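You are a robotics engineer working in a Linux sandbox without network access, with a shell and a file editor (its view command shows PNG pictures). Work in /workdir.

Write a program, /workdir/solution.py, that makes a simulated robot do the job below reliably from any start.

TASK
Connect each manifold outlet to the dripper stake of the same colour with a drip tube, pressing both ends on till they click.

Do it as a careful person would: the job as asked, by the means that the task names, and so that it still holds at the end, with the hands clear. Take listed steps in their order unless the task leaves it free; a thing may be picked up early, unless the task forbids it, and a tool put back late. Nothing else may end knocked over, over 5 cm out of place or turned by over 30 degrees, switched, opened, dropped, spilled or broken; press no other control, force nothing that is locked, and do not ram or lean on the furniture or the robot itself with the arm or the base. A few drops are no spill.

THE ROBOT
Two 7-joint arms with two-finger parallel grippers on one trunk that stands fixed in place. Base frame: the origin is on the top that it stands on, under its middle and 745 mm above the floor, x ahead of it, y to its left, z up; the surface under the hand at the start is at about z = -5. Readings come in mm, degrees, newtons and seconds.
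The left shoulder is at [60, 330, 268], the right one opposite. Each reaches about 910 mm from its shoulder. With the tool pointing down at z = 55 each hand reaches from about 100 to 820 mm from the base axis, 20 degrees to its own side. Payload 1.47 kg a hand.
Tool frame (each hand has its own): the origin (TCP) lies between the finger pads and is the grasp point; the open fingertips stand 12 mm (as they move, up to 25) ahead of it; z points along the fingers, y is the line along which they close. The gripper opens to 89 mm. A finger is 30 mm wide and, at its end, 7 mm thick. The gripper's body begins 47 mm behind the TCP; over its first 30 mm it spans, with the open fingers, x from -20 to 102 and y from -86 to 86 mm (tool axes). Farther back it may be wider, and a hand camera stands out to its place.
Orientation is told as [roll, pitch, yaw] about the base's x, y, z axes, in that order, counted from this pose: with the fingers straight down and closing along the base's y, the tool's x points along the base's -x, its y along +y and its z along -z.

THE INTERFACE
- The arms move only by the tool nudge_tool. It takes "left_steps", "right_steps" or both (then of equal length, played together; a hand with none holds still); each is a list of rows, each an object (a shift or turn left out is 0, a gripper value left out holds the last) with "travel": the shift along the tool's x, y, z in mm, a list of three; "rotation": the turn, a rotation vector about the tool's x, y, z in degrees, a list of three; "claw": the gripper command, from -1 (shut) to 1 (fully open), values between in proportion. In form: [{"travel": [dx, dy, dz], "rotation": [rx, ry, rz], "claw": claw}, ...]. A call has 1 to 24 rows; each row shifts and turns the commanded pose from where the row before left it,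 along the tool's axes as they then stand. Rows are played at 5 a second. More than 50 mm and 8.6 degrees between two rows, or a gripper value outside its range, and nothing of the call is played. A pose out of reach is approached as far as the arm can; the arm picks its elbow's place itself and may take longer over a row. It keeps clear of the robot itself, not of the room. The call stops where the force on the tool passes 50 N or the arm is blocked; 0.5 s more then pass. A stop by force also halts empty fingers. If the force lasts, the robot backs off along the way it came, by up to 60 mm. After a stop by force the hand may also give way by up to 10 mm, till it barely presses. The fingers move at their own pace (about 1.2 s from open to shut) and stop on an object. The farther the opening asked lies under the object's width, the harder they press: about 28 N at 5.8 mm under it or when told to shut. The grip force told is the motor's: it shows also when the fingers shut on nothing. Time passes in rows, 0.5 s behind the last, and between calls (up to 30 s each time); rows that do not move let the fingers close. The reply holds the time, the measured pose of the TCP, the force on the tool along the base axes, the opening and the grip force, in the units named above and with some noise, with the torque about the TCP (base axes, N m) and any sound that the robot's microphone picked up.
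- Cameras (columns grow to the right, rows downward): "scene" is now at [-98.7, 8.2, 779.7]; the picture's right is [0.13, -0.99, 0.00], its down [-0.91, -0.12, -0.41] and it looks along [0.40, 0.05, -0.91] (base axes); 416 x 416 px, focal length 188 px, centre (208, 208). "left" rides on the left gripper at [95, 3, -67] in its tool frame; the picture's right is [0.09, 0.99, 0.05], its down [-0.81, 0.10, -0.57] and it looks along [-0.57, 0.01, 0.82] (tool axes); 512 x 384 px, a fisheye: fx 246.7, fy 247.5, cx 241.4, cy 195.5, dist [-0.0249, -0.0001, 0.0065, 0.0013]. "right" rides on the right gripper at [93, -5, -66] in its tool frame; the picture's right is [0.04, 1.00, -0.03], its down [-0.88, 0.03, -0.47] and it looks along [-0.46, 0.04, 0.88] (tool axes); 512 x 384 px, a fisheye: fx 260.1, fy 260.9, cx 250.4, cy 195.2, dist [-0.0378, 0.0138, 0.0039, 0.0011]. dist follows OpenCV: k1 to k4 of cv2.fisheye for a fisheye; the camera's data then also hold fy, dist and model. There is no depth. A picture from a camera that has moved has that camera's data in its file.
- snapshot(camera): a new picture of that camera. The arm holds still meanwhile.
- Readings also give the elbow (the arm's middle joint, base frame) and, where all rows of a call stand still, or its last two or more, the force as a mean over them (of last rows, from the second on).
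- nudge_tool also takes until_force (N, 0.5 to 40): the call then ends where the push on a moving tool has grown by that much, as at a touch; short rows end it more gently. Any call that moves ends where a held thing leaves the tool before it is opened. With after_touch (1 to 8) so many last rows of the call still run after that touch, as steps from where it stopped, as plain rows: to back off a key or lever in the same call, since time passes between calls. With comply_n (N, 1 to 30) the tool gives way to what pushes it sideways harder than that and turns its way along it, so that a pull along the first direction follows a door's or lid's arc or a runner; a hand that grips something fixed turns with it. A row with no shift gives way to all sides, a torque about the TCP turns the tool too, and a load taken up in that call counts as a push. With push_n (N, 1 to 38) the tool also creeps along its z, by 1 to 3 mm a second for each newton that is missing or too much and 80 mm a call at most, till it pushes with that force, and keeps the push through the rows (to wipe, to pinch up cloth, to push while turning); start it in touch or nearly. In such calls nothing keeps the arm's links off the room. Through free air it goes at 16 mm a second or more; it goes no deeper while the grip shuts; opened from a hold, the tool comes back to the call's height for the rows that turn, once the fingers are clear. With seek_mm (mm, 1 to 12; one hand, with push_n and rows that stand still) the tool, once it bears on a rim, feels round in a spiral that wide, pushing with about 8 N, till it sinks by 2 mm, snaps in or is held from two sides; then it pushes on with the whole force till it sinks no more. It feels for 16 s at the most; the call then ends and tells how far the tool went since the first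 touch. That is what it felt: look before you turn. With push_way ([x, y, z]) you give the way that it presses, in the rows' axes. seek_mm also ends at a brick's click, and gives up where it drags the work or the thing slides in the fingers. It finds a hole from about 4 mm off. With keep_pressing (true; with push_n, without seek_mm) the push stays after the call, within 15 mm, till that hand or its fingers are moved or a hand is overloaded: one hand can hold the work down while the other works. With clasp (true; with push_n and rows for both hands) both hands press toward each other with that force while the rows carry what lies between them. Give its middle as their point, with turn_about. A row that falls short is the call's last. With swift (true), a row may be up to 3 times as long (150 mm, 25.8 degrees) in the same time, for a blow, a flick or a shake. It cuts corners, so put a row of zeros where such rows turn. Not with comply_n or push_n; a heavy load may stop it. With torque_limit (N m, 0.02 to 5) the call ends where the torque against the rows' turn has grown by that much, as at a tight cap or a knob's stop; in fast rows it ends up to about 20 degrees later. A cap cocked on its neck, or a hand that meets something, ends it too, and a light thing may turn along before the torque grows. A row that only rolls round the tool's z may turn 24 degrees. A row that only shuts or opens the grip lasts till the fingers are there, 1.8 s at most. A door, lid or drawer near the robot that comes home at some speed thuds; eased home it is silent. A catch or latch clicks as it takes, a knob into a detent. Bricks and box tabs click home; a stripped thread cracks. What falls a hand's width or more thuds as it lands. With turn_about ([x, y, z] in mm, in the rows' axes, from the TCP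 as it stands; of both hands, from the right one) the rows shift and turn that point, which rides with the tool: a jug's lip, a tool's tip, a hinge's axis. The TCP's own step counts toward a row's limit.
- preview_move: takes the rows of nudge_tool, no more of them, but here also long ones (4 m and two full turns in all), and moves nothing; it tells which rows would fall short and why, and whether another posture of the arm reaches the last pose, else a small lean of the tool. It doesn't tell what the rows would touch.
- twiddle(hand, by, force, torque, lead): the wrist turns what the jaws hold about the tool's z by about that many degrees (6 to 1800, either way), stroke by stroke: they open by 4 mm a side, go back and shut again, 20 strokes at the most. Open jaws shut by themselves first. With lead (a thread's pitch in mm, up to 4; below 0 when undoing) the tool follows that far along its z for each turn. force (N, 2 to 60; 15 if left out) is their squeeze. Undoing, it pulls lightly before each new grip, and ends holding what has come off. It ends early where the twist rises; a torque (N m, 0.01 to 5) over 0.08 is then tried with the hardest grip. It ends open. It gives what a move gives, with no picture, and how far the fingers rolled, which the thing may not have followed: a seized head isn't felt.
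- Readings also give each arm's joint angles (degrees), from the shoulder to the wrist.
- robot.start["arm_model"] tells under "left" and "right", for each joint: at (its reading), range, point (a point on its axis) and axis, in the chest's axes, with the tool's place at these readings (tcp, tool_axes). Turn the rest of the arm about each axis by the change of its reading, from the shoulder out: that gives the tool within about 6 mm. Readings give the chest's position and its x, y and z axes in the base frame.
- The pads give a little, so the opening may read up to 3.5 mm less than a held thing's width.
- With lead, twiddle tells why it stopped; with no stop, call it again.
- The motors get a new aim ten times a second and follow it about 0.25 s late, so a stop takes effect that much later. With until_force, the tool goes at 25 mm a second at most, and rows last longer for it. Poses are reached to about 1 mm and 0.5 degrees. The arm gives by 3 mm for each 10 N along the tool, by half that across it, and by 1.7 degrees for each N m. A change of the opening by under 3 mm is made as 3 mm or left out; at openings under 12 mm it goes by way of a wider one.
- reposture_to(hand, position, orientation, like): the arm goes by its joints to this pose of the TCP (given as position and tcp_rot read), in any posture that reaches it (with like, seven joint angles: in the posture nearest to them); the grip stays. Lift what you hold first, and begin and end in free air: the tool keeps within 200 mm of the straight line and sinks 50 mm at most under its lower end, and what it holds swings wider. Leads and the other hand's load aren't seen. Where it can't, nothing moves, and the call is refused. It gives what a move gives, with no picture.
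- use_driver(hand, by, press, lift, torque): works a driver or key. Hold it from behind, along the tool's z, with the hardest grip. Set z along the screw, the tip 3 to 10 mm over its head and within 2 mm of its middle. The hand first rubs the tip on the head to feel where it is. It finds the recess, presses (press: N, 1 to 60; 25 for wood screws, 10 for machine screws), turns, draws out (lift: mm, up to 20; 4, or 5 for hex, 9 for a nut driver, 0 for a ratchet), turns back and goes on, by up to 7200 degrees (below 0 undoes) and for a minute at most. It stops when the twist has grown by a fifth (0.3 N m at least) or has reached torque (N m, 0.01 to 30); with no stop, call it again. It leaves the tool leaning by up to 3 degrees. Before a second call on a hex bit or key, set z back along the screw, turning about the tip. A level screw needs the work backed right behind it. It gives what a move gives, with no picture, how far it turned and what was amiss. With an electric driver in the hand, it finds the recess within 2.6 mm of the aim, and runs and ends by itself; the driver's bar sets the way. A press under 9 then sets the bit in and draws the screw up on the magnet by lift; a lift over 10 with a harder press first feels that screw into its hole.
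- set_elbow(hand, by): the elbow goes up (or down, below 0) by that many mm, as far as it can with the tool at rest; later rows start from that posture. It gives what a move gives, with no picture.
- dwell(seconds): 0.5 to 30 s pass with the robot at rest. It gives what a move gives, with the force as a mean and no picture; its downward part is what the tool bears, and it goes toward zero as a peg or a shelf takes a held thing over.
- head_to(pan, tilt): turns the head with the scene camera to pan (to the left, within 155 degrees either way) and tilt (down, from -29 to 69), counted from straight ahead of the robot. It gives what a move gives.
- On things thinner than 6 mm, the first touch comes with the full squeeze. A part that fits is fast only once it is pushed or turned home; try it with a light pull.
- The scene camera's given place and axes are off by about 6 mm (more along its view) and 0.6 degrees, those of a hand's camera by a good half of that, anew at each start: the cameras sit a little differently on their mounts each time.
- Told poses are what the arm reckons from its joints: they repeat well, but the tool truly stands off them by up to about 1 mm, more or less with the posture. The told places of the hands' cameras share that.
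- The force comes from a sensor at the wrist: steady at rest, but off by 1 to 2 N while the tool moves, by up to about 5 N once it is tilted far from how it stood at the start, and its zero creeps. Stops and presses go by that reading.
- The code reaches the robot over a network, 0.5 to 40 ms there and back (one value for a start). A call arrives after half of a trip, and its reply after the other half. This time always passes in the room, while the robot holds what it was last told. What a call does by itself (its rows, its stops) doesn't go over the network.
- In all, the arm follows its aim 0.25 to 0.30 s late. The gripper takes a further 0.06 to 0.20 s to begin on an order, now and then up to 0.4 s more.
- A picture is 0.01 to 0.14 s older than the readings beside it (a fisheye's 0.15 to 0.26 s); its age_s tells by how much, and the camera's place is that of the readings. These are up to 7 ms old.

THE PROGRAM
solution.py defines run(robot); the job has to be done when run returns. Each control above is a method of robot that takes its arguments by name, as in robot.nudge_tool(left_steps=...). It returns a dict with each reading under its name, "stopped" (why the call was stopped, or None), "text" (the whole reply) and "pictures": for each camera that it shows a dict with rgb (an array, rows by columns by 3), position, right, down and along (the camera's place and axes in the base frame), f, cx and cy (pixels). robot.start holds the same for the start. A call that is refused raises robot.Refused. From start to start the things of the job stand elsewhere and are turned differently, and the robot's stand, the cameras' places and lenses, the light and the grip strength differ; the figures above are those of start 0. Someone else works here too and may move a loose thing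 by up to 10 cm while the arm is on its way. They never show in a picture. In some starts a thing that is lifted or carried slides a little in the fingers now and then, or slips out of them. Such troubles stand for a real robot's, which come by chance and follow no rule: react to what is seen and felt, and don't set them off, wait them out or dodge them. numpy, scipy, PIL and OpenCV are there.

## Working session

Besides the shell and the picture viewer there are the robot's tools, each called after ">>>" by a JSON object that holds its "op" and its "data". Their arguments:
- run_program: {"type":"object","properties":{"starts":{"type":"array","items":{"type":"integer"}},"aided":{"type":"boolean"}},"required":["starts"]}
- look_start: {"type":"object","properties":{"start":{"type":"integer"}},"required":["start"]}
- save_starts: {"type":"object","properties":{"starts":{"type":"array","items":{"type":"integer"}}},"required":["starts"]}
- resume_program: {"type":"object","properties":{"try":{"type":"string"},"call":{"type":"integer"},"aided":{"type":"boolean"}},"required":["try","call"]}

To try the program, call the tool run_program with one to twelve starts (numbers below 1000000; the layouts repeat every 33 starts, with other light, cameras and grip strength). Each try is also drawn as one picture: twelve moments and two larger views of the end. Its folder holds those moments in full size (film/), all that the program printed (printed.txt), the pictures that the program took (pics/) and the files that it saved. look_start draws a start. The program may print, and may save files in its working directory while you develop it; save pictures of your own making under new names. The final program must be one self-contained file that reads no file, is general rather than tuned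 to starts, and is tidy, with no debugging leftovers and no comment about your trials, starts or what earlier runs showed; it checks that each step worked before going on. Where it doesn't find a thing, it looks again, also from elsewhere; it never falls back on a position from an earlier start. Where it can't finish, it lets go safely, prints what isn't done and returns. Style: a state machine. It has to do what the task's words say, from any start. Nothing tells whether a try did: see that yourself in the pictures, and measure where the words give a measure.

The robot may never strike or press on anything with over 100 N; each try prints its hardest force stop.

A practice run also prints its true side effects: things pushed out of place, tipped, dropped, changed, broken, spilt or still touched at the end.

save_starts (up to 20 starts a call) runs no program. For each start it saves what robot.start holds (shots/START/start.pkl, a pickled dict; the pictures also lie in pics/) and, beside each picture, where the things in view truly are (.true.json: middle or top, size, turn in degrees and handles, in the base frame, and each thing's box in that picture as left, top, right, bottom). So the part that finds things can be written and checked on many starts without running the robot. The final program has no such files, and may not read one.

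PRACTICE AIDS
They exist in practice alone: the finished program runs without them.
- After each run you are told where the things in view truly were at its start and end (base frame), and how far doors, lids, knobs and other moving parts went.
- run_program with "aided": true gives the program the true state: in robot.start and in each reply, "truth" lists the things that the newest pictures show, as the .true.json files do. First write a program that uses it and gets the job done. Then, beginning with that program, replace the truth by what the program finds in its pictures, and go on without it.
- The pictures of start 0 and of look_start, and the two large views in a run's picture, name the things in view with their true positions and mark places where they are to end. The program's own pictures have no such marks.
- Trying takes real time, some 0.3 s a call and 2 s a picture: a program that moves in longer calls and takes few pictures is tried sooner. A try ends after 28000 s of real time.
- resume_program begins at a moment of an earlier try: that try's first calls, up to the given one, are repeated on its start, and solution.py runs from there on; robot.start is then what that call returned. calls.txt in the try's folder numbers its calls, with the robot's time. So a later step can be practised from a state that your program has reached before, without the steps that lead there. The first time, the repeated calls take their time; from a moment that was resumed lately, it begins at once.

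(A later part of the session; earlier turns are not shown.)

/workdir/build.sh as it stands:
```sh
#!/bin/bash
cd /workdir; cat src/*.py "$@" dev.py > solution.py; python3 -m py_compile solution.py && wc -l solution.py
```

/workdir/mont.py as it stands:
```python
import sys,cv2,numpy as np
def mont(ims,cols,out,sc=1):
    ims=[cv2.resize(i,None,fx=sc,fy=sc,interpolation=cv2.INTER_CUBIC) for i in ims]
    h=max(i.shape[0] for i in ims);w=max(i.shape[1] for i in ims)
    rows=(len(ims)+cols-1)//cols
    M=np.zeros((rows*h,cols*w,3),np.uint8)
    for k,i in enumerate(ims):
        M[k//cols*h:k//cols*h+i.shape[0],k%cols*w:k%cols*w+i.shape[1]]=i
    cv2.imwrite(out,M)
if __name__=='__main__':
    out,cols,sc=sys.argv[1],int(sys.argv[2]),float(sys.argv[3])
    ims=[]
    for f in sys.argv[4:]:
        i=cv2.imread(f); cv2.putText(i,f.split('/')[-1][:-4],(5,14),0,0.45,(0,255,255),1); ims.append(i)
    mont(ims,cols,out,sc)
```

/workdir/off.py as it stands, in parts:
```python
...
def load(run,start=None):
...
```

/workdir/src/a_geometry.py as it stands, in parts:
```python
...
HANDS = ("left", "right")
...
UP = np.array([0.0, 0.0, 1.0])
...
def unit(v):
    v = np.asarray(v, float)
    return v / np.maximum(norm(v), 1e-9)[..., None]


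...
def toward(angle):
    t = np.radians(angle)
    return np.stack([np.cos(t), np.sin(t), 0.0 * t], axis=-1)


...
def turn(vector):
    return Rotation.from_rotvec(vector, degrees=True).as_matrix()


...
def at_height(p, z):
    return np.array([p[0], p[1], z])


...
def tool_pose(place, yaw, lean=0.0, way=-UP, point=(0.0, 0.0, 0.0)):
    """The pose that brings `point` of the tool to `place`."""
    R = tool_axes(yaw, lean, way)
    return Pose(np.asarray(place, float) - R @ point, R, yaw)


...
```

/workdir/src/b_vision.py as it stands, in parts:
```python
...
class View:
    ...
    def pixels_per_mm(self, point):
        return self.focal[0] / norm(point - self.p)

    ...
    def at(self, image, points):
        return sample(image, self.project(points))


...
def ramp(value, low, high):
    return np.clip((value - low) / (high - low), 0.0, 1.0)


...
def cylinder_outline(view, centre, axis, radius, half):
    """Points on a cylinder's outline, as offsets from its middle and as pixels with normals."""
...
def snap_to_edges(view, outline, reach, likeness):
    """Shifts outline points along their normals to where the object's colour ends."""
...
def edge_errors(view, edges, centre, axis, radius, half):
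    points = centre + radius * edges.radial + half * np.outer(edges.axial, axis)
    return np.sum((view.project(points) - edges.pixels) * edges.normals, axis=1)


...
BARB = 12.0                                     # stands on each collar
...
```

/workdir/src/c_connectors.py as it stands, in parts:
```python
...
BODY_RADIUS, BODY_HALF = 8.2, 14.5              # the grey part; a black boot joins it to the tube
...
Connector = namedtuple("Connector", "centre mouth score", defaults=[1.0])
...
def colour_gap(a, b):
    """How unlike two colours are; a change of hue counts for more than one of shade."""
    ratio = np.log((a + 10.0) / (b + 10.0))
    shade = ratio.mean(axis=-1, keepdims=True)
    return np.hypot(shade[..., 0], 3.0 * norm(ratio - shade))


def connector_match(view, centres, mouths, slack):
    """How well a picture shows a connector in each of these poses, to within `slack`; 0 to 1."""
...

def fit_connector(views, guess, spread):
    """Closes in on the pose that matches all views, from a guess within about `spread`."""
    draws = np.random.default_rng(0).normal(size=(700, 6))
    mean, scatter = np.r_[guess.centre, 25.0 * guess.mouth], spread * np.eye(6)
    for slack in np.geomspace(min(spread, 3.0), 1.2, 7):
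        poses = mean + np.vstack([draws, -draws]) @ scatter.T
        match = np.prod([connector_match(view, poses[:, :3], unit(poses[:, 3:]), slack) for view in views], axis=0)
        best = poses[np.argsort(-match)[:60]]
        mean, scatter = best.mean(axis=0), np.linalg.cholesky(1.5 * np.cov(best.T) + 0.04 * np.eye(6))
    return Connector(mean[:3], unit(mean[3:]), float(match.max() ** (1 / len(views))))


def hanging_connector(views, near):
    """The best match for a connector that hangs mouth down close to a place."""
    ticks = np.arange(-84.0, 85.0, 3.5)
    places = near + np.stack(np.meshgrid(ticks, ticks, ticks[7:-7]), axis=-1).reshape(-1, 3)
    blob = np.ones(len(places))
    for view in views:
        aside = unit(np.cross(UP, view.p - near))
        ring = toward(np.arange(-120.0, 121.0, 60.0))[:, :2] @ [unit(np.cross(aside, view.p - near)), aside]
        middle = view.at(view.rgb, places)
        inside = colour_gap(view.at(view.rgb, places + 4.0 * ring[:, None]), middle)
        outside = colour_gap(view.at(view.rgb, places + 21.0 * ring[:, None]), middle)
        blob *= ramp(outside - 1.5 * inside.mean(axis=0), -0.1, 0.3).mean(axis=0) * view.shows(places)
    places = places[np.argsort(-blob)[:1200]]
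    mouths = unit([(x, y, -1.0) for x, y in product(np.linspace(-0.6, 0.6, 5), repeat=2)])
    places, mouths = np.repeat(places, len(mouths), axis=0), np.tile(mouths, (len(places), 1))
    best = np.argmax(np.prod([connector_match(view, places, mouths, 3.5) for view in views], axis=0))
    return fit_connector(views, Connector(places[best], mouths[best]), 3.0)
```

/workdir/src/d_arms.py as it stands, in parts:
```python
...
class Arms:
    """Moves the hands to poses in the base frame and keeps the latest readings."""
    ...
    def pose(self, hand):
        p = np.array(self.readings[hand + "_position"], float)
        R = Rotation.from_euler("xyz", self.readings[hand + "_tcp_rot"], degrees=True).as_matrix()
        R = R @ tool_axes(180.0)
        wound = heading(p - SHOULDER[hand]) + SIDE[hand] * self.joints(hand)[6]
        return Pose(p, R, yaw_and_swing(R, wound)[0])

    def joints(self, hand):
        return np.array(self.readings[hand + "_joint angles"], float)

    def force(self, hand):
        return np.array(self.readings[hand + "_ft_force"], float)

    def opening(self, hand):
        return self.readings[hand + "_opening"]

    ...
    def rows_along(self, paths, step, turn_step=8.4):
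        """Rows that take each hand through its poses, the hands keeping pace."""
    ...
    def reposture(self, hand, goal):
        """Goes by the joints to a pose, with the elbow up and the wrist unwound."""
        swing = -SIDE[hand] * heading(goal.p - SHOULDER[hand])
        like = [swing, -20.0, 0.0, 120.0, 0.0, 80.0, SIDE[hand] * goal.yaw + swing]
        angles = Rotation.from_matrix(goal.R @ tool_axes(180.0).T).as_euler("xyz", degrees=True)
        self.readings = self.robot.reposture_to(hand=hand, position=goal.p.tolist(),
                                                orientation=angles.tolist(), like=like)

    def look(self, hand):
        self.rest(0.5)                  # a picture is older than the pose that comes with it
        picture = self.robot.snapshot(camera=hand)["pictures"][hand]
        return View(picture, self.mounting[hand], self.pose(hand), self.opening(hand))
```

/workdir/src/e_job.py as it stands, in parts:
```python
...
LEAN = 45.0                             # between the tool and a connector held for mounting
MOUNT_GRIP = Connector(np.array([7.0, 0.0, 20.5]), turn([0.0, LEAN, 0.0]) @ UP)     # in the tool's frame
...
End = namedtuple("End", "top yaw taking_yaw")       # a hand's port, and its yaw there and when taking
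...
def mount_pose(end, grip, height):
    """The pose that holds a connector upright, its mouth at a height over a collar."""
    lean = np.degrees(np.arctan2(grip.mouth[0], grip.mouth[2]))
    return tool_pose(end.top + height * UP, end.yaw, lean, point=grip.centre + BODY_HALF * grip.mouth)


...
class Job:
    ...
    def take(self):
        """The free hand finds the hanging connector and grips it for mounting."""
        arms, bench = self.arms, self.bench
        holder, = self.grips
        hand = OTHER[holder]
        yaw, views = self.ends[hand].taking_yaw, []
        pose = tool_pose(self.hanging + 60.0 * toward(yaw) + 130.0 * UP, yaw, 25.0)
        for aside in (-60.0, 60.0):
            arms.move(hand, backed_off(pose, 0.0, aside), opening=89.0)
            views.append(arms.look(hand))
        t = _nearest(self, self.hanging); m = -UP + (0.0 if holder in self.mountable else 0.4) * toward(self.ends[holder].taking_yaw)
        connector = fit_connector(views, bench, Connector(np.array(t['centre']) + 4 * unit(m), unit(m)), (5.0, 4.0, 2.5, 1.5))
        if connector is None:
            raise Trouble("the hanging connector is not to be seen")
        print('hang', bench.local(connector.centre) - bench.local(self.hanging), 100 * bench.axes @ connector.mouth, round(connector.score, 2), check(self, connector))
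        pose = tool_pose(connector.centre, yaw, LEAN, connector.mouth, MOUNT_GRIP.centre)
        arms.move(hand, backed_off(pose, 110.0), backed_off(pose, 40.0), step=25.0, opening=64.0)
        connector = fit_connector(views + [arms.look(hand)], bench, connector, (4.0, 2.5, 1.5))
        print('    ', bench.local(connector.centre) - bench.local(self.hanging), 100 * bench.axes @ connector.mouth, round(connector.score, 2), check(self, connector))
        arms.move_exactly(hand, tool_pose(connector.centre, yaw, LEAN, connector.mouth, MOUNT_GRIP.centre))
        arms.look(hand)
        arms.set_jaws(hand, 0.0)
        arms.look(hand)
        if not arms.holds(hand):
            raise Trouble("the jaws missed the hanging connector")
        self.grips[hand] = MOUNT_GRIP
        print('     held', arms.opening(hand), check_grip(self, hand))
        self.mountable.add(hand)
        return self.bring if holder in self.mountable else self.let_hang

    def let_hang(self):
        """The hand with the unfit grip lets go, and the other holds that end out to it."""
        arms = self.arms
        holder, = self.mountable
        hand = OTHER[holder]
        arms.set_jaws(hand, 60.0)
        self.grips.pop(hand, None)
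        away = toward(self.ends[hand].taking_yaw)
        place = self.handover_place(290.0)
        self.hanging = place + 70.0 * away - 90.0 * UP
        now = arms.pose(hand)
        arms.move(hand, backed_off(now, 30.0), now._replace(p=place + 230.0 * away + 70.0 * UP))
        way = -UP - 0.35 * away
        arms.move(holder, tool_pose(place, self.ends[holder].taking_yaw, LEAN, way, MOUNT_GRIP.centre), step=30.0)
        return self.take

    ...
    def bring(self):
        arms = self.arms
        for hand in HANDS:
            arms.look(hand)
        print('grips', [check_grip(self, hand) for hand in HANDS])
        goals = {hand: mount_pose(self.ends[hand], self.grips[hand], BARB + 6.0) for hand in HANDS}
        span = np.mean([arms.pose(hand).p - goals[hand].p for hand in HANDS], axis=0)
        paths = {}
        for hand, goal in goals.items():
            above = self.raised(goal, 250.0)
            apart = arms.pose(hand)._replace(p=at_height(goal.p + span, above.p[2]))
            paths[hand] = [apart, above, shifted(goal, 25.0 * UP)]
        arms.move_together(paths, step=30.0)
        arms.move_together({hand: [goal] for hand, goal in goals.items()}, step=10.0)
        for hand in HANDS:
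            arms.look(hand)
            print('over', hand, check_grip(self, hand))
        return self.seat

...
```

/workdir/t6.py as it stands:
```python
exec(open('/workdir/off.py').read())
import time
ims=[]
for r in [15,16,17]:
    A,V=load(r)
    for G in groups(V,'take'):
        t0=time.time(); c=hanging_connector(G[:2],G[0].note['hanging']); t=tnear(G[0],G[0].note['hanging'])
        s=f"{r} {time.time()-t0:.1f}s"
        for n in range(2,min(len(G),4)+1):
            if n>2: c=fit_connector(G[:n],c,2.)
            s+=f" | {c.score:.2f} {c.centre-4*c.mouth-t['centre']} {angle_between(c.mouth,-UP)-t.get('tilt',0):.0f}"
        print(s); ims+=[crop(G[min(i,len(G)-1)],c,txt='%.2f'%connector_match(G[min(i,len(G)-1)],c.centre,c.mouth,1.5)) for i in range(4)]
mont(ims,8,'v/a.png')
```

View /workdir/v/a.png

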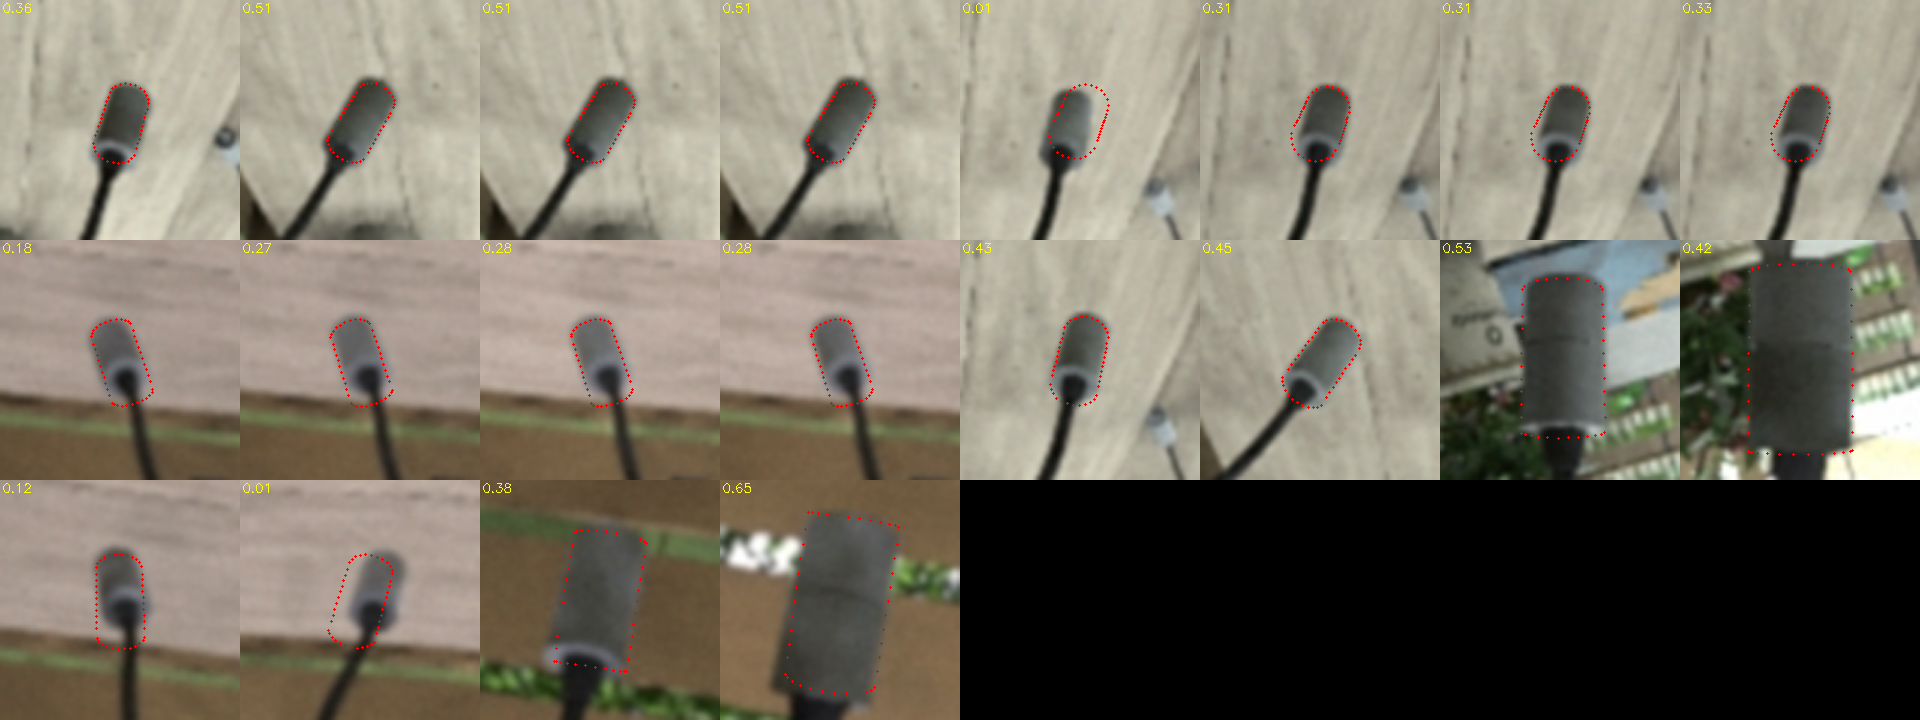

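```bash
cd /workdir && python3 - <<'E'
s=open('src/c_connectors.py').read()
i=s.index('def fit_connector'); j=s.index('def hanging_connector')
s=s[:i]+'''def connector_edges(view, centre, mouth):
    aside = unit(np.cross(centre - view.p, mouth))
    own = view.at(view.rgb, np.array([centre + a * mouth + b * aside for a, b in product((0, 9), (-5, 0, 5))]))

    def likeness(rgb):
        return 0.3 + 0.7 * ramp(colour_gap(rgb[..., None, :], own).min(axis=-1), 0.5, 0.15)

    outline = cylinder_outline(view, centre, mouth, BODY_RADIUS, BODY_HALF)
    return snap_to_edges(view, outline, round(2.0 * view.pixels_per_mm(centre) + 0.3), likeness)


def polish_connector(views, centre, mouth):
    """Lays a nearly right pose on the edges in the views."""
    def errors(x, sightings):
        R = turn(x[3:6])
        parts = [edge_errors(view, edges._replace(radial=edges.radial @ R.T), centre + x[:3], R @ mouth,
                             BODY_RADIUS + x[6], BODY_HALF + x[7]) for view, edges in zip(views, sightings)]
        return np.concatenate([x / ([4.0] * 3 + [10.0] * 3 + [0.4, 0.7])] + parts)

    for _ in range(3):
        sightings = [connector_edges(view, centre, mouth) for view in views]
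        x = least_squares(errors, np.zeros(8), args=(sightings,), loss="cauchy", f_scale=0.7).x
        centre, mouth = centre + x[:3], turn(x[3:6]) @ mouth
    return centre, mouth


def fit_connector(views, guess, spread):
    """Closes in on the pose that matches all views; its score is that of the worst view."""
    draws = np.random.default_rng(0).normal(size=(700, 6))
    mean, scatter = np.r_[guess.centre, 20.0 * guess.mouth], spread * np.eye(6)
    for slack in np.linspace(3.0, 2.0, 6):
        poses = mean + np.vstack([draws, -draws]) @ scatter.T
        match = np.prod([connector_match(view, poses[:, :3], unit(poses[:, 3:]), slack) for view in views], axis=0)
        best = poses[np.argsort(-match)[:60]]
        mean, scatter = best.mean(axis=0), np.linalg.cholesky(2.0 * np.cov(best.T) + 0.1 * np.eye(6))
    centre, mouth = polish_connector(views, mean[:3], unit(mean[3:]))
    return Connector(centre, mouth, min(float(connector_match(view, centre, mouth, 2.5)) for view in views))


'''+s[j:]
open('src/c_connectors.py','w').write(s)
s=open('src/e_job.py').read()
s=s.replace('self.hanging + 60.0 * toward(yaw) + 130.0 * UP, yaw, 25.0','self.hanging + 85.0 * toward(yaw) + 120.0 * UP, yaw, LEAN')
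i=s.index("        t = _nearest"); j=s.index("        if connector is None")
s=s[:i]+"        connector = hanging_connector(views, self.hanging)\n"+s[j:]
s=s.replace("if connector is None:","if connector.score < 0.08:")
s=s.replace("fit_connector(views + [arms.look(hand)], bench, connector, (4.0, 2.5, 1.5))","fit_connector(views + [arms.look(hand)], connector, 2.0)")
s=s.replace("self.grips[hand], BARB + 6.0)","self.grips[hand], BARB + 10.0)")
open('src/e_job.py','w').write(s)
E
sed -i 's/for r in \[15,16,17\]/for r in [17]/' t6.py; python3 t6.py; ./build.sh
```

```text
17 0.6s | 0.48 [0.2 1.4 0.6] -1 | 0.36 [-0.   1.1  0.8] -1 | 0.40 [0.1 0.8 1.3] -1
17 0.6s | 0.28 [ 15.8   4.3 -13.5] -7 | 0.02 [14.6  4.9 -5.9] -10 | 0.00 [4.1 1.8 0.2] -6
1046 solution.py
```

>>> {"op": "run_program", "data": {"starts": [0], "aided": true}}

```text
start 0: the program crashed; ended at 116 s after 106 calls; force stops 0; side effects: drip tube a is still touched; picture: runs/018_start0/film.png
truly, at the start (base frame, mm): drip tube middle [296.0, 395.0, -1.0]; tube connector middle [236.0, 340.0, 3.0], turned 162.0 degrees; tube connector middle [275.0, 305.0, 3.0], turned 150.0 degrees; drip tube middle [353.0, 426.0, 2.0]; tube connector middle [287.0, 363.0, 4.0], turned -43.0 degrees; tube connector middle [357.0, 331.0, 3.0], turned -13.0 degrees; drip tube middle [423.0, 426.0, -1.0]; tube connector middle [439.0, 339.0, 3.0], turned 129.0 degrees; tube connector middle [479.0, 358.0, 3.0], turned 65.0 degrees; drip tube middle [171.0, -215.0, -1.0]; tube connector middle [97.0, -169.0, 3.0], turned -144.0 degrees; tube connector middle [160.0, -122.0, 3.0], turned 0.0 degrees; drip tube middle [255.0, -307.0, -1.0]; tube connector middle [288.0, -222.0, 3.0], turned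 140.0 degrees; tube connector middle [336.0, -266.0, 3.0], turned -42.0 degrees
truly, at the end (base frame, mm): drip tube middle [297.0, 395.0, -1.0]; tube connector middle [236.0, 340.0, 3.0], turned -17.0 degrees; tube connector middle [275.0, 305.0, 3.0], turned 31.0 degrees; drip tube middle [505.0, 57.0, 293.0]; tube connector middle [583.0, 59.0, 289.0], turned 81.0 degrees; tube connector middle [519.0, 62.0, 174.0], turned 89.0 degrees; drip tube middle [423.0, 426.0, -1.0]; tube connector middle [439.0, 339.0, 3.0], turned 21.0 degrees; tube connector middle [479.0, 358.0, 3.0], turned 25.0 degrees; drip tube middle [171.0, -215.0, -1.0]; tube connector middle [97.0, -169.0, 3.0], turned -144.0 degrees; tube connector middle [160.0, -122.0, 3.0], turned 0.0 degrees; drip tube middle [255.0, -307.0, -1.0]; tube connector middle [336.0, -266.0, 3.0], turned -42.0 degrees
ports [5, 5] 0.38 0.064 [2 0 1 4 3] [343.9  49.6  -6.4]
{(0, 'left'): [108, 190], (0, 'right'): [108, 190], (1, 'left'): [108, 190], (1, 'right'): [108, 160], (2, 'left'): [108, 190], (2, 'right'): [108, 190], (3, 'left'): [108, 190], (3, 'right'): [108, 180], (4, 'left'): [108, 210], (4, 'right'): [108, 190]}
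seen 9 picks 230
pick left [355.5 326.    3.8] 73 (0.0, 38.0) 51 err[-0.3 -1.2  0.8] dtilt 0
  touch 1.8 opening 16.8
hang [40.1  6.1 -8.5] [ 17.9 -28.9 -94. ] 0.51 err[-0.5  0.  -0.1] dtilt -0
     [40.   6.  -8.4] [ 19.3 -28.3 -94. ] 0.44 err[-0.6 -0.1 -0. ] dtilt 0
     held 16.8 n,y,m[ 0.4  0.2 -0.3] tilt 20/19
calls 106 real 117 cpu 5
Traceback (most recent call last):
  File "solution.py", line 1044, in run
    try: _run(rec)
         ~~~~^^^^^
  File "solution.py", line 1008, in run
    Job(robot).run()
    ~~~~~~~~~~~~~~^^
  File "solution.py", line 721, in run
    state = state()
  File "solution.py", line 893, in take
    arms.move(hand, backed_off(pose, 0.0, aside), opening=89.0)
    ~~~~~~~~~^^^^^^^^^^^^^^^^^^^^^^^^^^^^^^^^^^^^^^^^^^^^^^^^^^
  File "solution.py", line 602, in move
    self.move_together({hand: list(path)}, step, opening)
    ~~~~~~~~~~~~~~~~~~^^^^^^^^^^^^^^^^^^^^^^^^^^^^^^^^^^^
  File "solution.py", line 599, in move_together
    raise Trouble(f"the {hand} hand fell short of {np.round(path[-1].p)}")
<run_path>.Trouble: the left hand fell short of [427.   7. 314.]
```

```bash
cd /workdir && cat > tail.py <<'E'
exec(open('/workdir/off.py').read())
A,V=load(sys.argv[1],sys.argv[2] if sys.argv[2]!='-' else None)
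a=int(sys.argv[3]); b=int(sys.argv[4]) if len(sys.argv)>4 else None
for i,(n,k,r,note) in list(enumerate(A.log))[a:b]:
    s=f"{i+1} {note['state']} {n} "+' '.join(f'{a}:{len(b) if isinstance(b,list) else b}' for a,b in k.items())
    if 'left_position' in r:
        A.readings=r
        for h in HANDS:
            if h+'_steps' in k or k.get('hand')==h: s+=f" | {A.pose(h).p} y{A.pose(h).yaw:.0f} J{A.joints(h).round().astype(int)} F{A.force(h)} o{A.opening(h)}"
        s+=' '+str({a:b for a,b in r.items() if b and not a.startswith(('left_','right_','chest','head p','time','text','pictures','truth'))} or '')
    elif n=='preview_move': s+=' '+r['text'][:400]
    print(s)
E
python3 tail.py 18 - -5;  python3 - <<'E'
exec(open('/workdir/off.py').read())
A,V=load(18); print(A.log[-1][2]['text'][:400]); print(A.log[-1][2]['text'][-500:])
seen=set()
for n,k,r,note in A.log:
    if n=='preview_move' and 'every row' not in r['text']: print(r['text'][:420])
E
```

```text
102 take snapshot camera:right
103 let_hang nudge_tool left_steps:1 | [509.6  63.8 367.1] y-2 J[18 10 15 82 -2 88 30] F[ 0.  -0.1  0.2] o60.1 {"left joints allow a turn about the tool's z of": [210.0, -140.0]}
104 let_hang nudge_tool left_steps:5 | [354.9  70.4 353.8] y-2 J[ 20 -18  17 114   5  83  34] F[ 0.2 -0.2  0.2] o60.1 {"left joints allow a turn about the tool's z of": [220.0, -200.0]}
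105 let_hang nudge_tool right_steps:8 | [577.   50.8 302.8] y-84 J[ 20  10  12 108  53  33  77] F[-0.1 -0.7 -0.9] o16.8 {"right joints allow a turn about the tool's z of": [100.0, -250.0]}
106 take nudge_tool left_steps:24 | [391.7  37.6 332.7] y-94 J[ 30   7  22  92 -18  99 -42] F[ 0.  -0.6  0.2] o88.8 {'left hand out of reach, approached as far as the arm can': 'row 15 (row 15: the arm would meet the other arm; short by 4.0 mm and 7.0 degrees)', "left joints allow a turn about the tool's z of": [0.0, -30.0]}
time: 116.2
left_position: [391.7, 37.6, 332.7]
left_tcp_rot: [0.3, -23.1, 85.5]
left_ft_force: [0.0, -0.6, 0.2]
left_torque: [0.06, 0.01, 0.0]
left_opening: 88.8
left_gripper_force: 0.1
left_joint angles: [29.6, 6.8, 22.5, 91.7, -17.9, 99.4, -42.3]
left_elbow: [122.1, 271.9, 553.2]
left hand out of reach, approached as far as the arm can: row 15 (row 15: the arm would meet the other arm; short by
 4.0 mm and 7.0 degrees)
right_position: [577.4, 50.8, 302.5]
right_tcp_rot: [-26.3, -41.8, 105.7]
right_ft_force: [0.0, -0.4, -0.7]
right_torque: [0.09, -0.03, 0.02]
right_opening: 16.8
right_gripper_force: 27.6
right_joint angles: [19.5, 10.1, 12.2, 108.3, 52.8, 32.7, 76.9]
right_elbow: [152.0, -286.1, 548.0]
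left joints allow a turn about the tool's z of: [0.0, -30.0]
chest position: [-0.1, 0.1, 268.1]
chest axes: [[1.0, 0.0, 0.0], [0.0, 1.0, 0.0], [0.0, 0.0, 1.0]]
head pan, tilt: [7.6, 66.0]
left hand would fall short: row 8, 9 (row 8: joint 2, 4 at its end (1 is at the shoulder); short by 103.0 mm and 0.0 degrees; no clear posture reaches the last pose from here; it does with the tool turned by [3.0, 15.0, 0.0] degrees about the base axes)
left hand would fall short: row 7 (row 7: joint 4 at its end (1 is at the shoulder); short by 43.0 mm and 0.0 degrees; another posture of the arm reaches the last pose)
left hand would fall short: row 8, 9 (row 8: joint 2, 4 at its end (1 is at the shoulder); short by 168.0 mm and 0.0 degrees; no clear posture reaches the last pose from here; it does with the tool turned by [8.0, 13.0, 0.0] degrees about the base axes)
left hand would fall short: row 9 (row 9: the arm would meet the robot's body; short by 16.0 mm and 0.0 degrees; no clear posture reaches the last pose from here; it does with the tool turned by [-10.0, 2.0, -11.0] degrees about the base axes)
right hand would fall short: row 9 (row 9: the arm would meet the robot's body; short by 7.0 mm and 0.0 degrees; no clear posture reaches the last pose from here; it does with the tool turned by [-10.0, -1.0, -11.0] degrees about the base axes)
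right hand would fall short: row 8 (row 8: the arm would meet the robot's body; short by 16.0 mm and 0.0 degrees; no clear posture reaches the last pose from here; it does with the tool turned by [-11.0, 0.0, -11.0] degrees about the base axes)
```

```bash
cd /workdir && python3 - <<'E'
s=open('src/e_job.py').read()
s=s.replace("now._replace(p=place + 230.0 * away + 70.0 * UP))","tool_pose(place + 220.0 * away + 60.0 * UP, self.ends[hand].taking_yaw))")
s=s.replace("way = -UP - 0.35 * away","way = -UP - 0.2 * away").replace("place + 70.0 * away - 90.0 * UP","place + 60.0 * away - 95.0 * UP")
open('src/e_job.py','w').write(s)
E
./build.sh
```

```text
1046 solution.py
```

>>> {"op": "run_program", "data": {"starts": [0], "aided": true}}

```text
start 0: the program crashed; ended at 223 s after 185 calls; force stops 0; side effects: drip tube b is still touched; picture: runs/019_start0/film.png
truly, at the start (base frame, mm): drip tube middle [296.0, 395.0, -1.0]; tube connector middle [236.0, 340.0, 3.0], turned 162.0 degrees; tube connector middle [275.0, 305.0, 3.0], turned 150.0 degrees; drip tube middle [353.0, 426.0, 2.0]; tube connector middle [287.0, 363.0, 4.0], turned -43.0 degrees; tube connector middle [357.0, 331.0, 3.0], turned -13.0 degrees; drip tube middle [423.0, 426.0, -1.0]; tube connector middle [439.0, 339.0, 3.0], turned 129.0 degrees; tube connector middle [479.0, 358.0, 3.0], turned 65.0 degrees; drip tube middle [171.0, -215.0, -1.0]; tube connector middle [97.0, -169.0, 3.0], turned -144.0 degrees; tube connector middle [160.0, -122.0, 3.0], turned 0.0 degrees; drip tube middle [255.0, -307.0, -1.0]; tube connector middle [288.0, -222.0, 3.0], turned 140.0 degrees; tube connector middle [336.0, -266.0, 3.0], turned -42.0 degrees
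truly, at the end (base frame, mm): drip tube middle [297.0, 395.0, -1.0]; tube connector middle [236.0, 340.0, 3.0], turned -17.0 degrees; tube connector middle [275.0, 305.0, 3.0], turned 13.0 degrees; drip tube middle [273.0, 73.0, 170.0]; tube connector middle [344.0, 48.0, 112.0], turned 54.0 degrees; tube connector middle [228.0, 104.0, 71.0], turned 71.0 degrees; drip tube middle [423.0, 426.0, -1.0]; tube connector middle [439.0, 339.0, 3.0], turned 40.0 degrees; tube connector middle [479.0, 358.0, 3.0], turned 34.0 degrees; drip tube middle [171.0, -215.0, -1.0]; tube connector middle [97.0, -169.0, 3.0], turned -144.0 degrees; tube connector middle [160.0, -122.0, 3.0], turned 0.0 degrees; drip tube middle [599.0, -63.0, 270.0]; tube connector middle [580.0, -95.0, 145.0], turned 94.0 degrees; tube connector middle [506.0, -58.0, 348.0], turned 90.0 degrees; white daisy plant middle [667.0, 559.0, 154.0], turned -3.0 degrees
ports [5, 5] 0.37 0.059 [2 0 1 4 3] [344.2  49.5  -6.8]
{(0, 'left'): [108, 180], (0, 'right'): [108, 190], (1, 'left'): [108, 190], (1, 'right'): [108, 160], (2, 'left'): [108, 190], (2, 'right'): [108, 190], (3, 'left'): [108, 190], (3, 'right'): [108, 180], (4, 'left'): [108, 210], (4, 'right'): [108, 190]}
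seen 9 picks 230
pick left [355.  325.4   3.4] 75 (0.0, 38.0) 51 err[-1.  -1.7  0.4] dtilt 0
  touch 2.2 opening 16.8
hang [ 38.1   6.9 -11.6] [ 19.7 -29.6 -93.5] 0.53 err[-0.5 -0.1  0.4] dtilt 1
     [ 38.5   6.9 -12. ] [ 21.  -29.1 -93.4] 0.54 err[-0.5  0.3 -0. ] dtilt 1
     held 16.8 n,y,m[ 0.3 -0.3  0.1] tilt 21/20
hang [ 5.2  0.3 -5.2] [ -2.6  29.1 -95.6] 0.53 err[0.3 0.8 0.9] dtilt 1
     [ 5.   0.2 -5.8] [ -3.6  26.7 -96.3] 0.42 err[0.2 0.6 0.3] dtilt -0
     held 16.8 n,y,m[-0.7 -0.8 -0. ] tilt 16/16
grips ['n,y,m[-0.8 -0.8  0. ] tilt 16/16', 'n,y,m[ 1.6 -0.3 -0.6] tilt 11/11']
over left n,y,m[-0.6  0.2  0.8] tilt 0/1
over right n,y,m[2.  0.1 0.3] tilt 0/2
seat left 12.6 7.1 [-0.9  0.8] [-1.   0.3  0. ]
seat right 11.7 6.2 [ 0.8 -1.1] [1.  1.4 0.9]
press left 4/7.2 10/7.2 13/7.1 16/6.7 19/6.2 14/3.7 3/3.6 -4/3.6
press right 3/6.3 8/6.3 10/6.3 13/6.3 14/6.3 18/6.2 19/5.9 20/5.9 22/5.8 23/5.4 25/5.5 26/4.8 26/4.7 21/1.2 8/1.2 4/1.1 0/1.2 2/1.2 1/1.1 1/1.1
seen 6 picks 170
pick right [ 337.  -265.4    3.4] 42 (0.0, 38.0) 50 err[-2.  -2.   0.4] dtilt 0
  touch 1.9 opening 16.8
calls 185 real 308 cpu 6
Traceback (most recent call last):
  File "solution.py", line 1044, in run
    try: _run(rec)
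         ~~~~^^^^^
  File "solution.py", line 1008, in run
    Job(robot).run()
    ~~~~~~~~~~~~~~^^
  File "solution.py", line 721, in run
    state = state()
  File "solution.py", line 893, in take
    arms.move(hand, backed_off(pose, 0.0, aside), opening=89.0)
    ~~~~~~~~~^^^^^^^^^^^^^^^^^^^^^^^^^^^^^^^^^^^^^^^^^^^^^^^^^^
  File "solution.py", line 602, in move
    self.move_together({hand: list(path)}, step, opening)
    ~~~~~~~~~~~~~~~~~~^^^^^^^^^^^^^^^^^^^^^^^^^^^^^^^^^^^
  File "solution.py", line 599, in move_together
    raise Trouble(f"the {hand} hand fell short of {np.round(path[-1].p)}")
<run_path>.Trouble: the left hand fell short of [523.  27. 263.]
```

```bash
cd /workdir && python3 tail.py 19 - -42 | sed -e 's/"[a-z]* joints allow[^]]*\]//' -e 's/{}//' | cut -c1-260
```

```text
144 press nudge_tool left_steps:1 | [217.9 107.   86.4] y-192 J[   2  -75   76  168 -108  -31    2] F[-1.1  1.5 14.3] o16.8 {, 'heard': 'snap'}
145 press nudge_tool left_steps:1 | [217.9 107.   86.4] y-192 J[   2  -75   76  168 -108  -31    2] F[ 4.  -1.6  2.8] o16.8 
146 press nudge_tool left_steps:1 | [217.9 107.   86.4] y-192 J[   2  -75   76  168 -108  -31    2] F[ 4.8 -3.  -4. ] o16.8 
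147 press nudge_tool right_steps:1 | [341.4  39.7 131.5] y-111 J[ 28  -3  25 146 126  18  44] F[-0.8 -0.6  2.9] o16.8 
148 press nudge_tool right_steps:1 | [341.3  39.7 131.5] y-111 J[ 28  -3  25 146 126  18  44] F[-2.4 -4.1  8.5] o16.8 
149 press nudge_tool right_steps:1 | [341.3  39.7 131.5] y-111 J[ 28  -3  25 146 126  18  44] F[-3.1 -4.9 10.5] o16.8 
150 press nudge_tool right_steps:1 | [341.3  39.7 131.4] y-111 J[ 28  -3  25 146 126  18  43] F[-3.8 -5.7 12.9] o16.8 
151 press nudge_tool right_steps:1 | [341.3  39.6 131.4] y-111 J[ 28  -3  25 146 126  18  43] F[-4.2 -5.  14.3] o16.8 
152 press nudge_tool right_steps:1 | [341.2  39.6 131.3] y-111 J[ 28  -3  25 146 127  18  42] F[-4.  -5.9 17.6] o16.8 
153 press nudge_tool right_steps:1 | [341.2  39.6 131. ] y-111 J[ 28  -3  25 146 127  18  42] F[-4.2 -6.3 19. ] o16.8 
154 press nudge_tool right_steps:1 | [341.1  39.4 130.9] y-111 J[ 28  -3  25 146 128  18  42] F[-3.  -5.2 19.9] o16.8 
155 press nudge_tool right_steps:1 | [341.2  39.4 130.8] y-111 J[ 28  -3  25 146 128  19  41] F[-3.6 -5.6 21.5] o16.8 
156 press nudge_tool right_steps:1 | [341.2  39.4 130.4] y-111 J[ 28  -3  25 146 128  19  41] F[-4.1 -6.4 23.4] o16.8 
157 press nudge_tool right_steps:1 | [341.1  39.3 130.4] y-111 J[ 28  -3  25 146 129  19  40] F[-3.  -5.3 24.6] o16.8 
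158 press nudge_tool right_steps:1 | [341.1  39.4 129.7] y-111 J[ 28  -3  25 146 129  19  40] F[-3.3 -5.5 25.8] o16.8 
159 press nudge_tool right_steps:1 | [341.1  39.3 129.6] y-111 J[ 28  -3  25 146 129  19  40] F[-3.4 -4.1 26.1] o16.8 
160 press nudge_tool right_steps:1 | [340.8  39.8 126.1] y-111 J[ 27  -2  25 146 130  19  38] F[ 0.1 -0.5 20.7] o16.8 {, 'heard': 'snap'}
161 press nudge_tool right_steps:1 | [340.8  39.8 126.1] y-111 J[ 27  -2  25 146 130  19  38] F[4.2 6.7 7.6] o16.8 
162 press nudge_tool right_steps:1 | [340.9  39.8 126.1] y-111 J[ 27  -2  25 146 130  19  39] F[5.7 6.8 4. ] o16.8 
163 press nudge_tool right_steps:1 | [340.9  39.8 126.2] y-111 J[ 28  -2  25 146 129  19  39] F[5.2 7.7 0.4] o16.8 
164 press nudge_tool right_steps:1 | [340.9  39.9 126.2] y-111 J[ 28  -2  25 146 129  19  40] F[4.9 5.8 1.5] o16.8 
165 press nudge_tool right_steps:1 | [341.   40.  126.2] y-111 J[ 28  -2  25 146 129  19  40] F[3.6 4.1 1. ] o16.8 
166 press nudge_tool right_steps:1 | [341.   40.  126.2] y-111 J[ 28  -2  25 146 129  18  40] F[3.8 4.2 1. ] o16.8 
167 release nudge_tool left_steps:1 right_steps:1 | [217.9 107.   86.5] y-192 J[   2  -75   76  168 -108  -31    2] F[ 0.1 -0.2 -0.1] o32.0 | [341.   40.  126.1] y-111 J[ 28  -2  25 146 129  19  40] F[ 0.3 -0.2  0.2] o31.6 {, "right joints allow a turn about t
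168 release nudge_tool left_steps:4 right_steps:4 | [181.9 116.7 121.7] y-192 J[   9  -86   69  165 -122  -45   15] F[ 0.2 -0.5 -0.2] o32.0 | [327.4   1.7 157.8] y-111 J[ 30 -16  22 155 113  21  59] F[ 0.2 -0.7 -0.3] o31.6 {, "right joints allow a turn about t
169 release nudge_tool left_steps:24 right_steps:24 | [327.7 314.  294.5] y-58 J[ -96  -51   60  119 -145  -90   75] F[-0.1 -0.5  0.2] o32.0 | [ 371.  -210.9  294.9] y-33 J[ 19 -24  -2 129   5  81  50] F[ 0.7 -0.6  0.3] o31.6 {, "right joints allow a turn abou
170 release nudge_tool left_steps:9 right_steps:9 | [390.8 398.9 313.4] y0 J[-114  -41   62  113 -136  -84  120] F[ 0.1 -0.8 -0.2] o32.0 | [ 389.6 -300.5  312.4] y0 J[ 20 -39 -11 139  -9  69  14] F[ 0.3 -0.4 -0.4] o31.6 {, "right joints allow a turn about the 
171 find_tube dwell seconds:0.5 
172 find_tube snapshot camera:left
173 find_tube dwell seconds:0.5 
174 find_tube snapshot camera:right
175 find_tube preview_move right_steps:3 every row is in reach
176 grasp nudge_tool right_steps:10 | [ 337.4 -265.   107.4] y43 J[ 33 -27 -21 163 -14  44 -19] F[ 0.5 -0.3 -0.4] o45.6 
177 grasp dwell seconds:0.5 
178 grasp snapshot camera:right
179 grasp nudge_tool right_steps:3 | [ 337.3 -264.5   39.3] y42 J[ 35 -12 -24 166 -11  25 -21] F[ 0.7  0.1 -0.3] o37.6 
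180 grasp nudge_tool right_steps:10 until_force:4.0 | [ 337.4 -265.9   19.1] y42 J[ 36  -6 -25 166  -8  19 -24] F[0.5 0.  0.3] o37.6 {'stopped': "stopped in row 9 (right hand): the force on the tool changed by as much as was asked; the commanded pose now lies 
181 grasp nudge_tool right_steps:1 | [ 337.1 -265.7   21.3] y42 J[ 36  -7 -25 167  -8  20 -23] F[ 0.5  0.  -0.6] o37.6 
182 grasp nudge_tool right_steps:1 | [ 337.  -265.7   21.3] y42 J[ 36  -7 -25 167  -8  20 -23] F[ 0.4  0.2 -0.6] o16.8 
183 carry nudge_tool right_steps:24 | [ 504.5 -121.4  355.8] y168 J[  69    4  -46   93    3   85 -146] F[ 0.6  0.2 -0.6] o16.8 
184 carry nudge_tool right_steps:2 | [505.2 -58.3 367.3] y178 J[  71   13  -46   82   10   89 -153] F[ 0.4 -0.2 -0.5] o16.8 
185 take nudge_tool left_steps:17 | [432.  281.3 297.2] y28 J[-122  -41   91   92 -140  -95  175] F[ 0.1 -0.2  0. ] o88.8 {'left hand out of reach, approached as far as the arm can': 'row 6 (row 6: joint 6, 7 at its end (1 is at the shoulder); short by 15.0 mm
```

View /workdir/runs/019_start0/film.png

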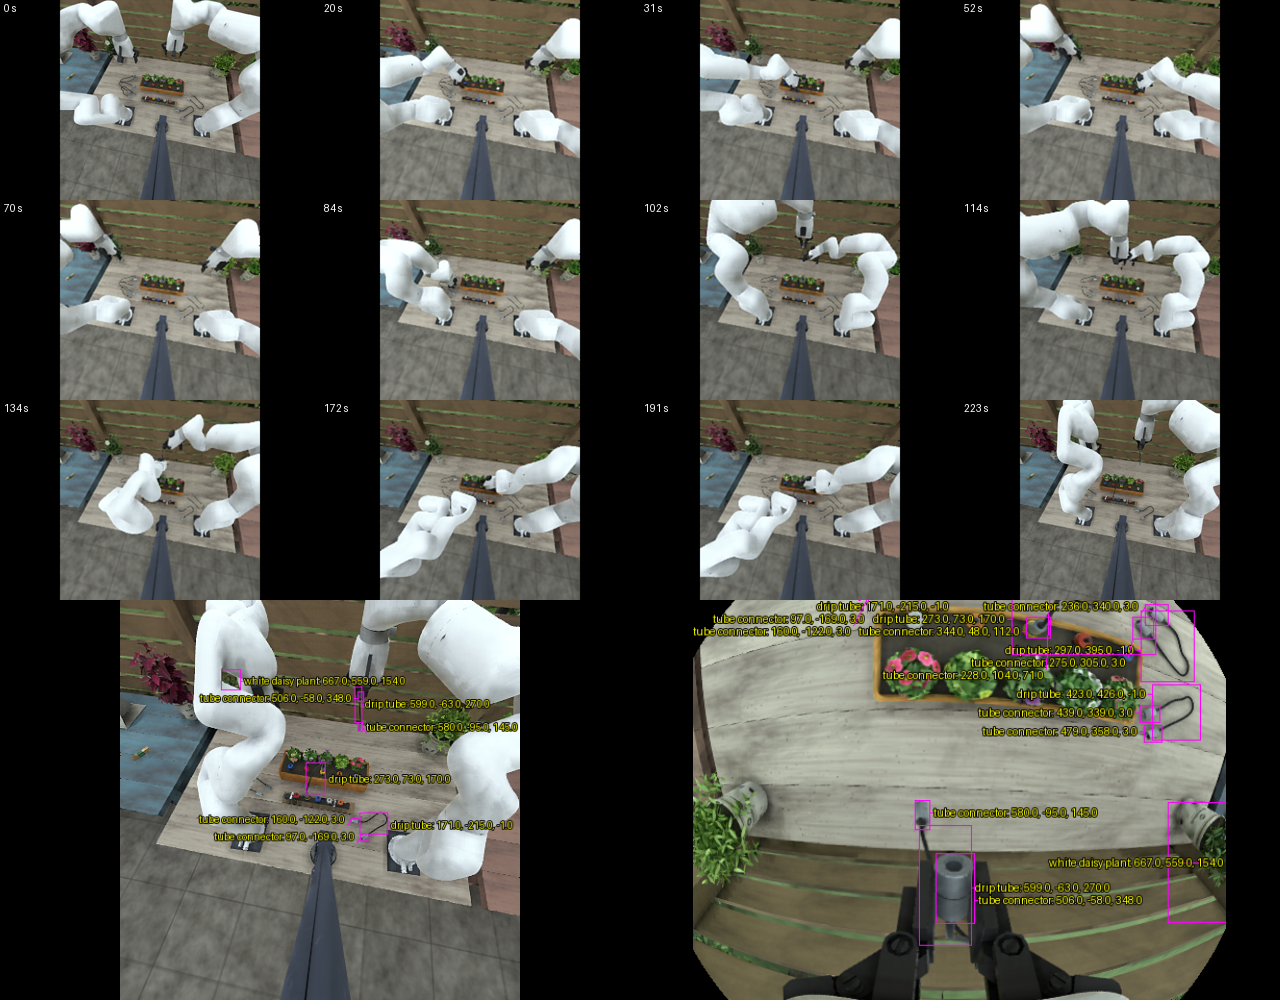

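```bash
cd /workdir && python3 - <<'E'
exec(open('/workdir/off.py').read())
A,V=load(19); m=A.robot.start['arm_model']['left']
print(m if not isinstance(m,dict) else {k:v for k,v in m.items()})
E
grep -n "class Arm" -A42 lib0.py; python3 tail.py 19 - 100 133 | grep nudge | sed -e 's/"[a-z]* joints allow[^]]*\]//g' -e 's/{[, ]*}//' -e 's/F\[[^]]*\]//g' | cut -c1-260
```

```text
{'at': [66.08, -45.92, -37.96, 129.26, -26.22, 89.88, -142.31], 'range': [[-175.0, 175.0], [-116.0, 118.0], [-175.0, 175.0], [-3.0, 181.0], [-175.0, 175.0], [-95.0, 178.0], [-175.0, 175.0]], 'point': [[60.0, 330.0, 0.0], [60.0, 330.0, 0.0], [-25.4, 522.4, 203.9], [15.8, 509.2, 233.6], [308.1, 327.1, 302.6], [308.1, 327.1, 302.6], [368.3, 280.6, 205.6]], 'axis': [[0.0, 0.0, -1.0], [0.9141, 0.4055, 0.0], [0.2913, -0.6566, -0.6957], [0.5472, 0.7109, -0.4418], [-0.7919, 0.6106, 0.0017], [0.6106, 0.7919, -0.0001], [-0.0002, 0.0003, 1.0]], 'slides': [False, False, False, False, False, False, False], 'tcp': [368.3, 280.6, 55.8], 'tool_axes': [[-1.0, -0.0009, -0.0002], [-0.0009, 1.0, -0.0003], [0.0002, -0.0003, -1.0]]}
68:class Arm:
69-    def __init__(s,start,h):
70-        m=start['arm_model'][h]; C=np.array(start['chest axes'],float).T; c=np.array(start['chest position'],float)
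71-        s.q0=np.array(m['at']); s.lim=np.array(m['range']); s.pt=np.array(m['point'])@C.T+c
72-        s.ax=np.array([unit(a) for a in np.array(m['axis'])@C.T]); s.tcp=C@np.array(m['tcp'])+c; s.Rt=C@np.array(m['tool_axes']).T
73-    def fk(s,q):
74-        Rs=Rot.from_rotvec(s.ax*np.radians(q-s.q0)[:,None]).as_matrix()
75-        R=np.eye(3);t=np.zeros(3);P=[];A=[]
76-        for i in range(7):
77-            P.append(R@s.pt[i]+t);A.append(R@s.ax[i])
78-            t=t+R@(s.pt[i]-Rs[i]@s.pt[i]);R=R@Rs[i]
79-        return R@s.tcp+t,R@s.Rt,np.array(P),np.array(A)
80-    def ik(s,p,R,q,it=60):
81-        q=np.array(q,float)
82-        for _ in range(it):
83-            pc,Rc,P,A=s.fk(q); e=np.r_[(p-pc)/300,Rot.from_matrix(R@Rc.T).as_rotvec()]
84-            if np.linalg.norm(e)<1e-3: return q
85-            J=np.vstack([np.cross(A,pc-P).T/300,A.T]); d=J.T@np.linalg.solve(J@J.T+1e-3*np.eye(6),e)
86-            d*=min(1,.4/np.abs(d).max()); q=np.clip(q+np.degrees(d),s.lim[:,0]+3,s.lim[:,1]-3)
87-        return None
88-def tri(obs):
89-    A=0;b=0
90-    for c,uv in obs:
91-        r=c.ray(uv);M=np.eye(3)-np.outer(r,r);A=A+M;b=b+M@c.p
92-    return np.linalg.solve(A,b)
93-def grasp_R(a,theta):
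94-    a=unit(a); d=unit(np.array([0,0,-1.])+a*a[2]); t=np.radians(theta)
95-    z=a*np.cos(t)+d*np.sin(t); x=a*np.sin(t)-d*np.cos(t)
96-    return np.array([x,np.cross(z,x),z]).T
97-def hd(deg): return np.array([np.cos(np.radians(deg)),np.sin(np.radians(deg)),0])
98-def claw(mm): return float(np.clip(mm/44.5-1,-1,1))
99-def conns(t): return [(c['centre'],c['yaw'],c['tilt']) for c in t if c['name']=='tube connector']
100-def hold_R(a,d,theta):
101-    a=unit(a); d=unit(np.asarray(d,float)-a*(a@d)); t=np.radians(theta)
102-    z=a*np.cos(t)-d*np.sin(t); x=a*np.sin(t)+d*np.cos(t)
103-    return np.array([x,np.cross(z,x),z]).T
104-DOWN=np.array([0,0,-1.])
105-def air(t,lo=25): return [x for x in conns(t) if x[0][2]>lo]
106-GRIP=np.array([0,0,19.])
107-def tubes(t): return [x['corners'] for x in t if x['name']=='drip tube' and x['top_z']>50]
101 take nudge_tool right_steps:1 | [598.1  84.6 147.7] y-102 J[12 41 15 89 64 54 83]  o16.8 
104 let_hang nudge_tool left_steps:1 | [509.5  61.5 366.1] y-2 J[18 10 15 82 -3 88 31]  o59.5 
105 let_hang nudge_tool left_steps:23 | [366.   69.5 342.8] y-183 J[  25  -16   14  114    4   81 -145]  o59.5 
106 let_hang nudge_tool right_steps:6 | [581.   50.6 301.8] y-88 J[ 19  13  10 103  49  42  85]  o16.8 
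107 take nudge_tool left_steps:6 | [436.8   6.4 307.4] y-182 J[  14  -19   33  134  -38   34 -108]  o88.8 
110 take nudge_tool left_steps:3 | [442.8 124.8 308.3] y-182 J[  19  -34   14  150  -32   27 -125]  o88.8 
113 take nudge_tool left_steps:7 | [474.9  71.7 217.6] y-181 J[-46 -56  74 152 -49 -18 -77]  o63.6 
116 take nudge_tool left_steps:4 | [511.4  67.9 198.3] y-181 J[-58 -57  82 147 -46 -24 -78]  o63.6 
117 take nudge_tool left_steps:1 | [510.8  69.1 199.3] y-181 J[-58 -57  82 147 -47 -24 -78]  o63.6 
118 take nudge_tool left_steps:1 | [511.1  68.8 199.2] y-181 J[-58 -57  82 147 -47 -24 -78]  o63.6 
121 take nudge_tool left_steps:1 | [511.   68.9 199.1] y-181 J[-58 -57  82 147 -47 -24 -78]  o16.8 
128 bring nudge_tool left_steps:16 right_steps:16 | [218.9 107.6 130.5] y-193 J[  -6  -89   64  166 -110  -50   -8]  o16.8 | [341.1  39.8 173.6] y-110 J[ 32 -10  25 147 101  13  72]  o16.8 
129 bring nudge_tool left_steps:3 right_steps:3 | [219.1 106.  105.2] y-192 J[  -4  -87   71  168 -104  -47   -8]  o16.8 | [340.5  40.9 147.5] y-110 J[ 30  -5  26 145 113  12  58]  o16.8 
```

```bash
cd /workdir && cat > e8.py <<'E'
def run(robot):
    A=Arms(robot); h='left'
    A.reposture('left',tool_pose([390,350,320],0.,-10)); A.reposture('right',tool_pose([600,-450,420],0.,-10))
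    def code(path):
        t=robot.preview_move(left_steps=A.rows_along({h:path},150.,30.)[h])['text']
        return '.' if 'every row' in t else 'B' if "body" in t else 'A' if 'other arm' in t else t.split('joint ')[1][0] if 'joint ' in t else '?'
    for x in (170,195,220,260):
        s=''
        for y in range(-300,301,60):
            for sw in (-50,-35,-20,0,20,40,60):
                spot=np.array([x+117+180,60,195.]); m=mount_pose(End(np.array([x,y,51.]),-180.-sw,0),MOUNT_GRIP,-8.)
                s+=code([tool_pose(spot+[-160,0,155],-180.),tool_pose(spot,-180.,LEAN+14,point=MOUNT_GRIP.centre),m._replace(p=at_height(m.p,245)),m])
            s+=' '
        print(x,s)
    for x in (270,340,420):
        s=''
        for y in range(-300,361,60):
            for sw in (0,18,32):
                spot=np.array([x+240,min(y,-60),150.]); m=mount_pose(End(np.array([x,y,92.]),90.+sw,0),MOUNT_GRIP,-8.)
                s+=code([tool_pose(spot,90.,LEAN),tool_pose(spot+140*UP,90.,LEAN),m._replace(p=at_height(m.p,245)),m])
            s+=' '
        print(x,s)
E
./build.sh e8.py
```

```text
1068 solution.py
```

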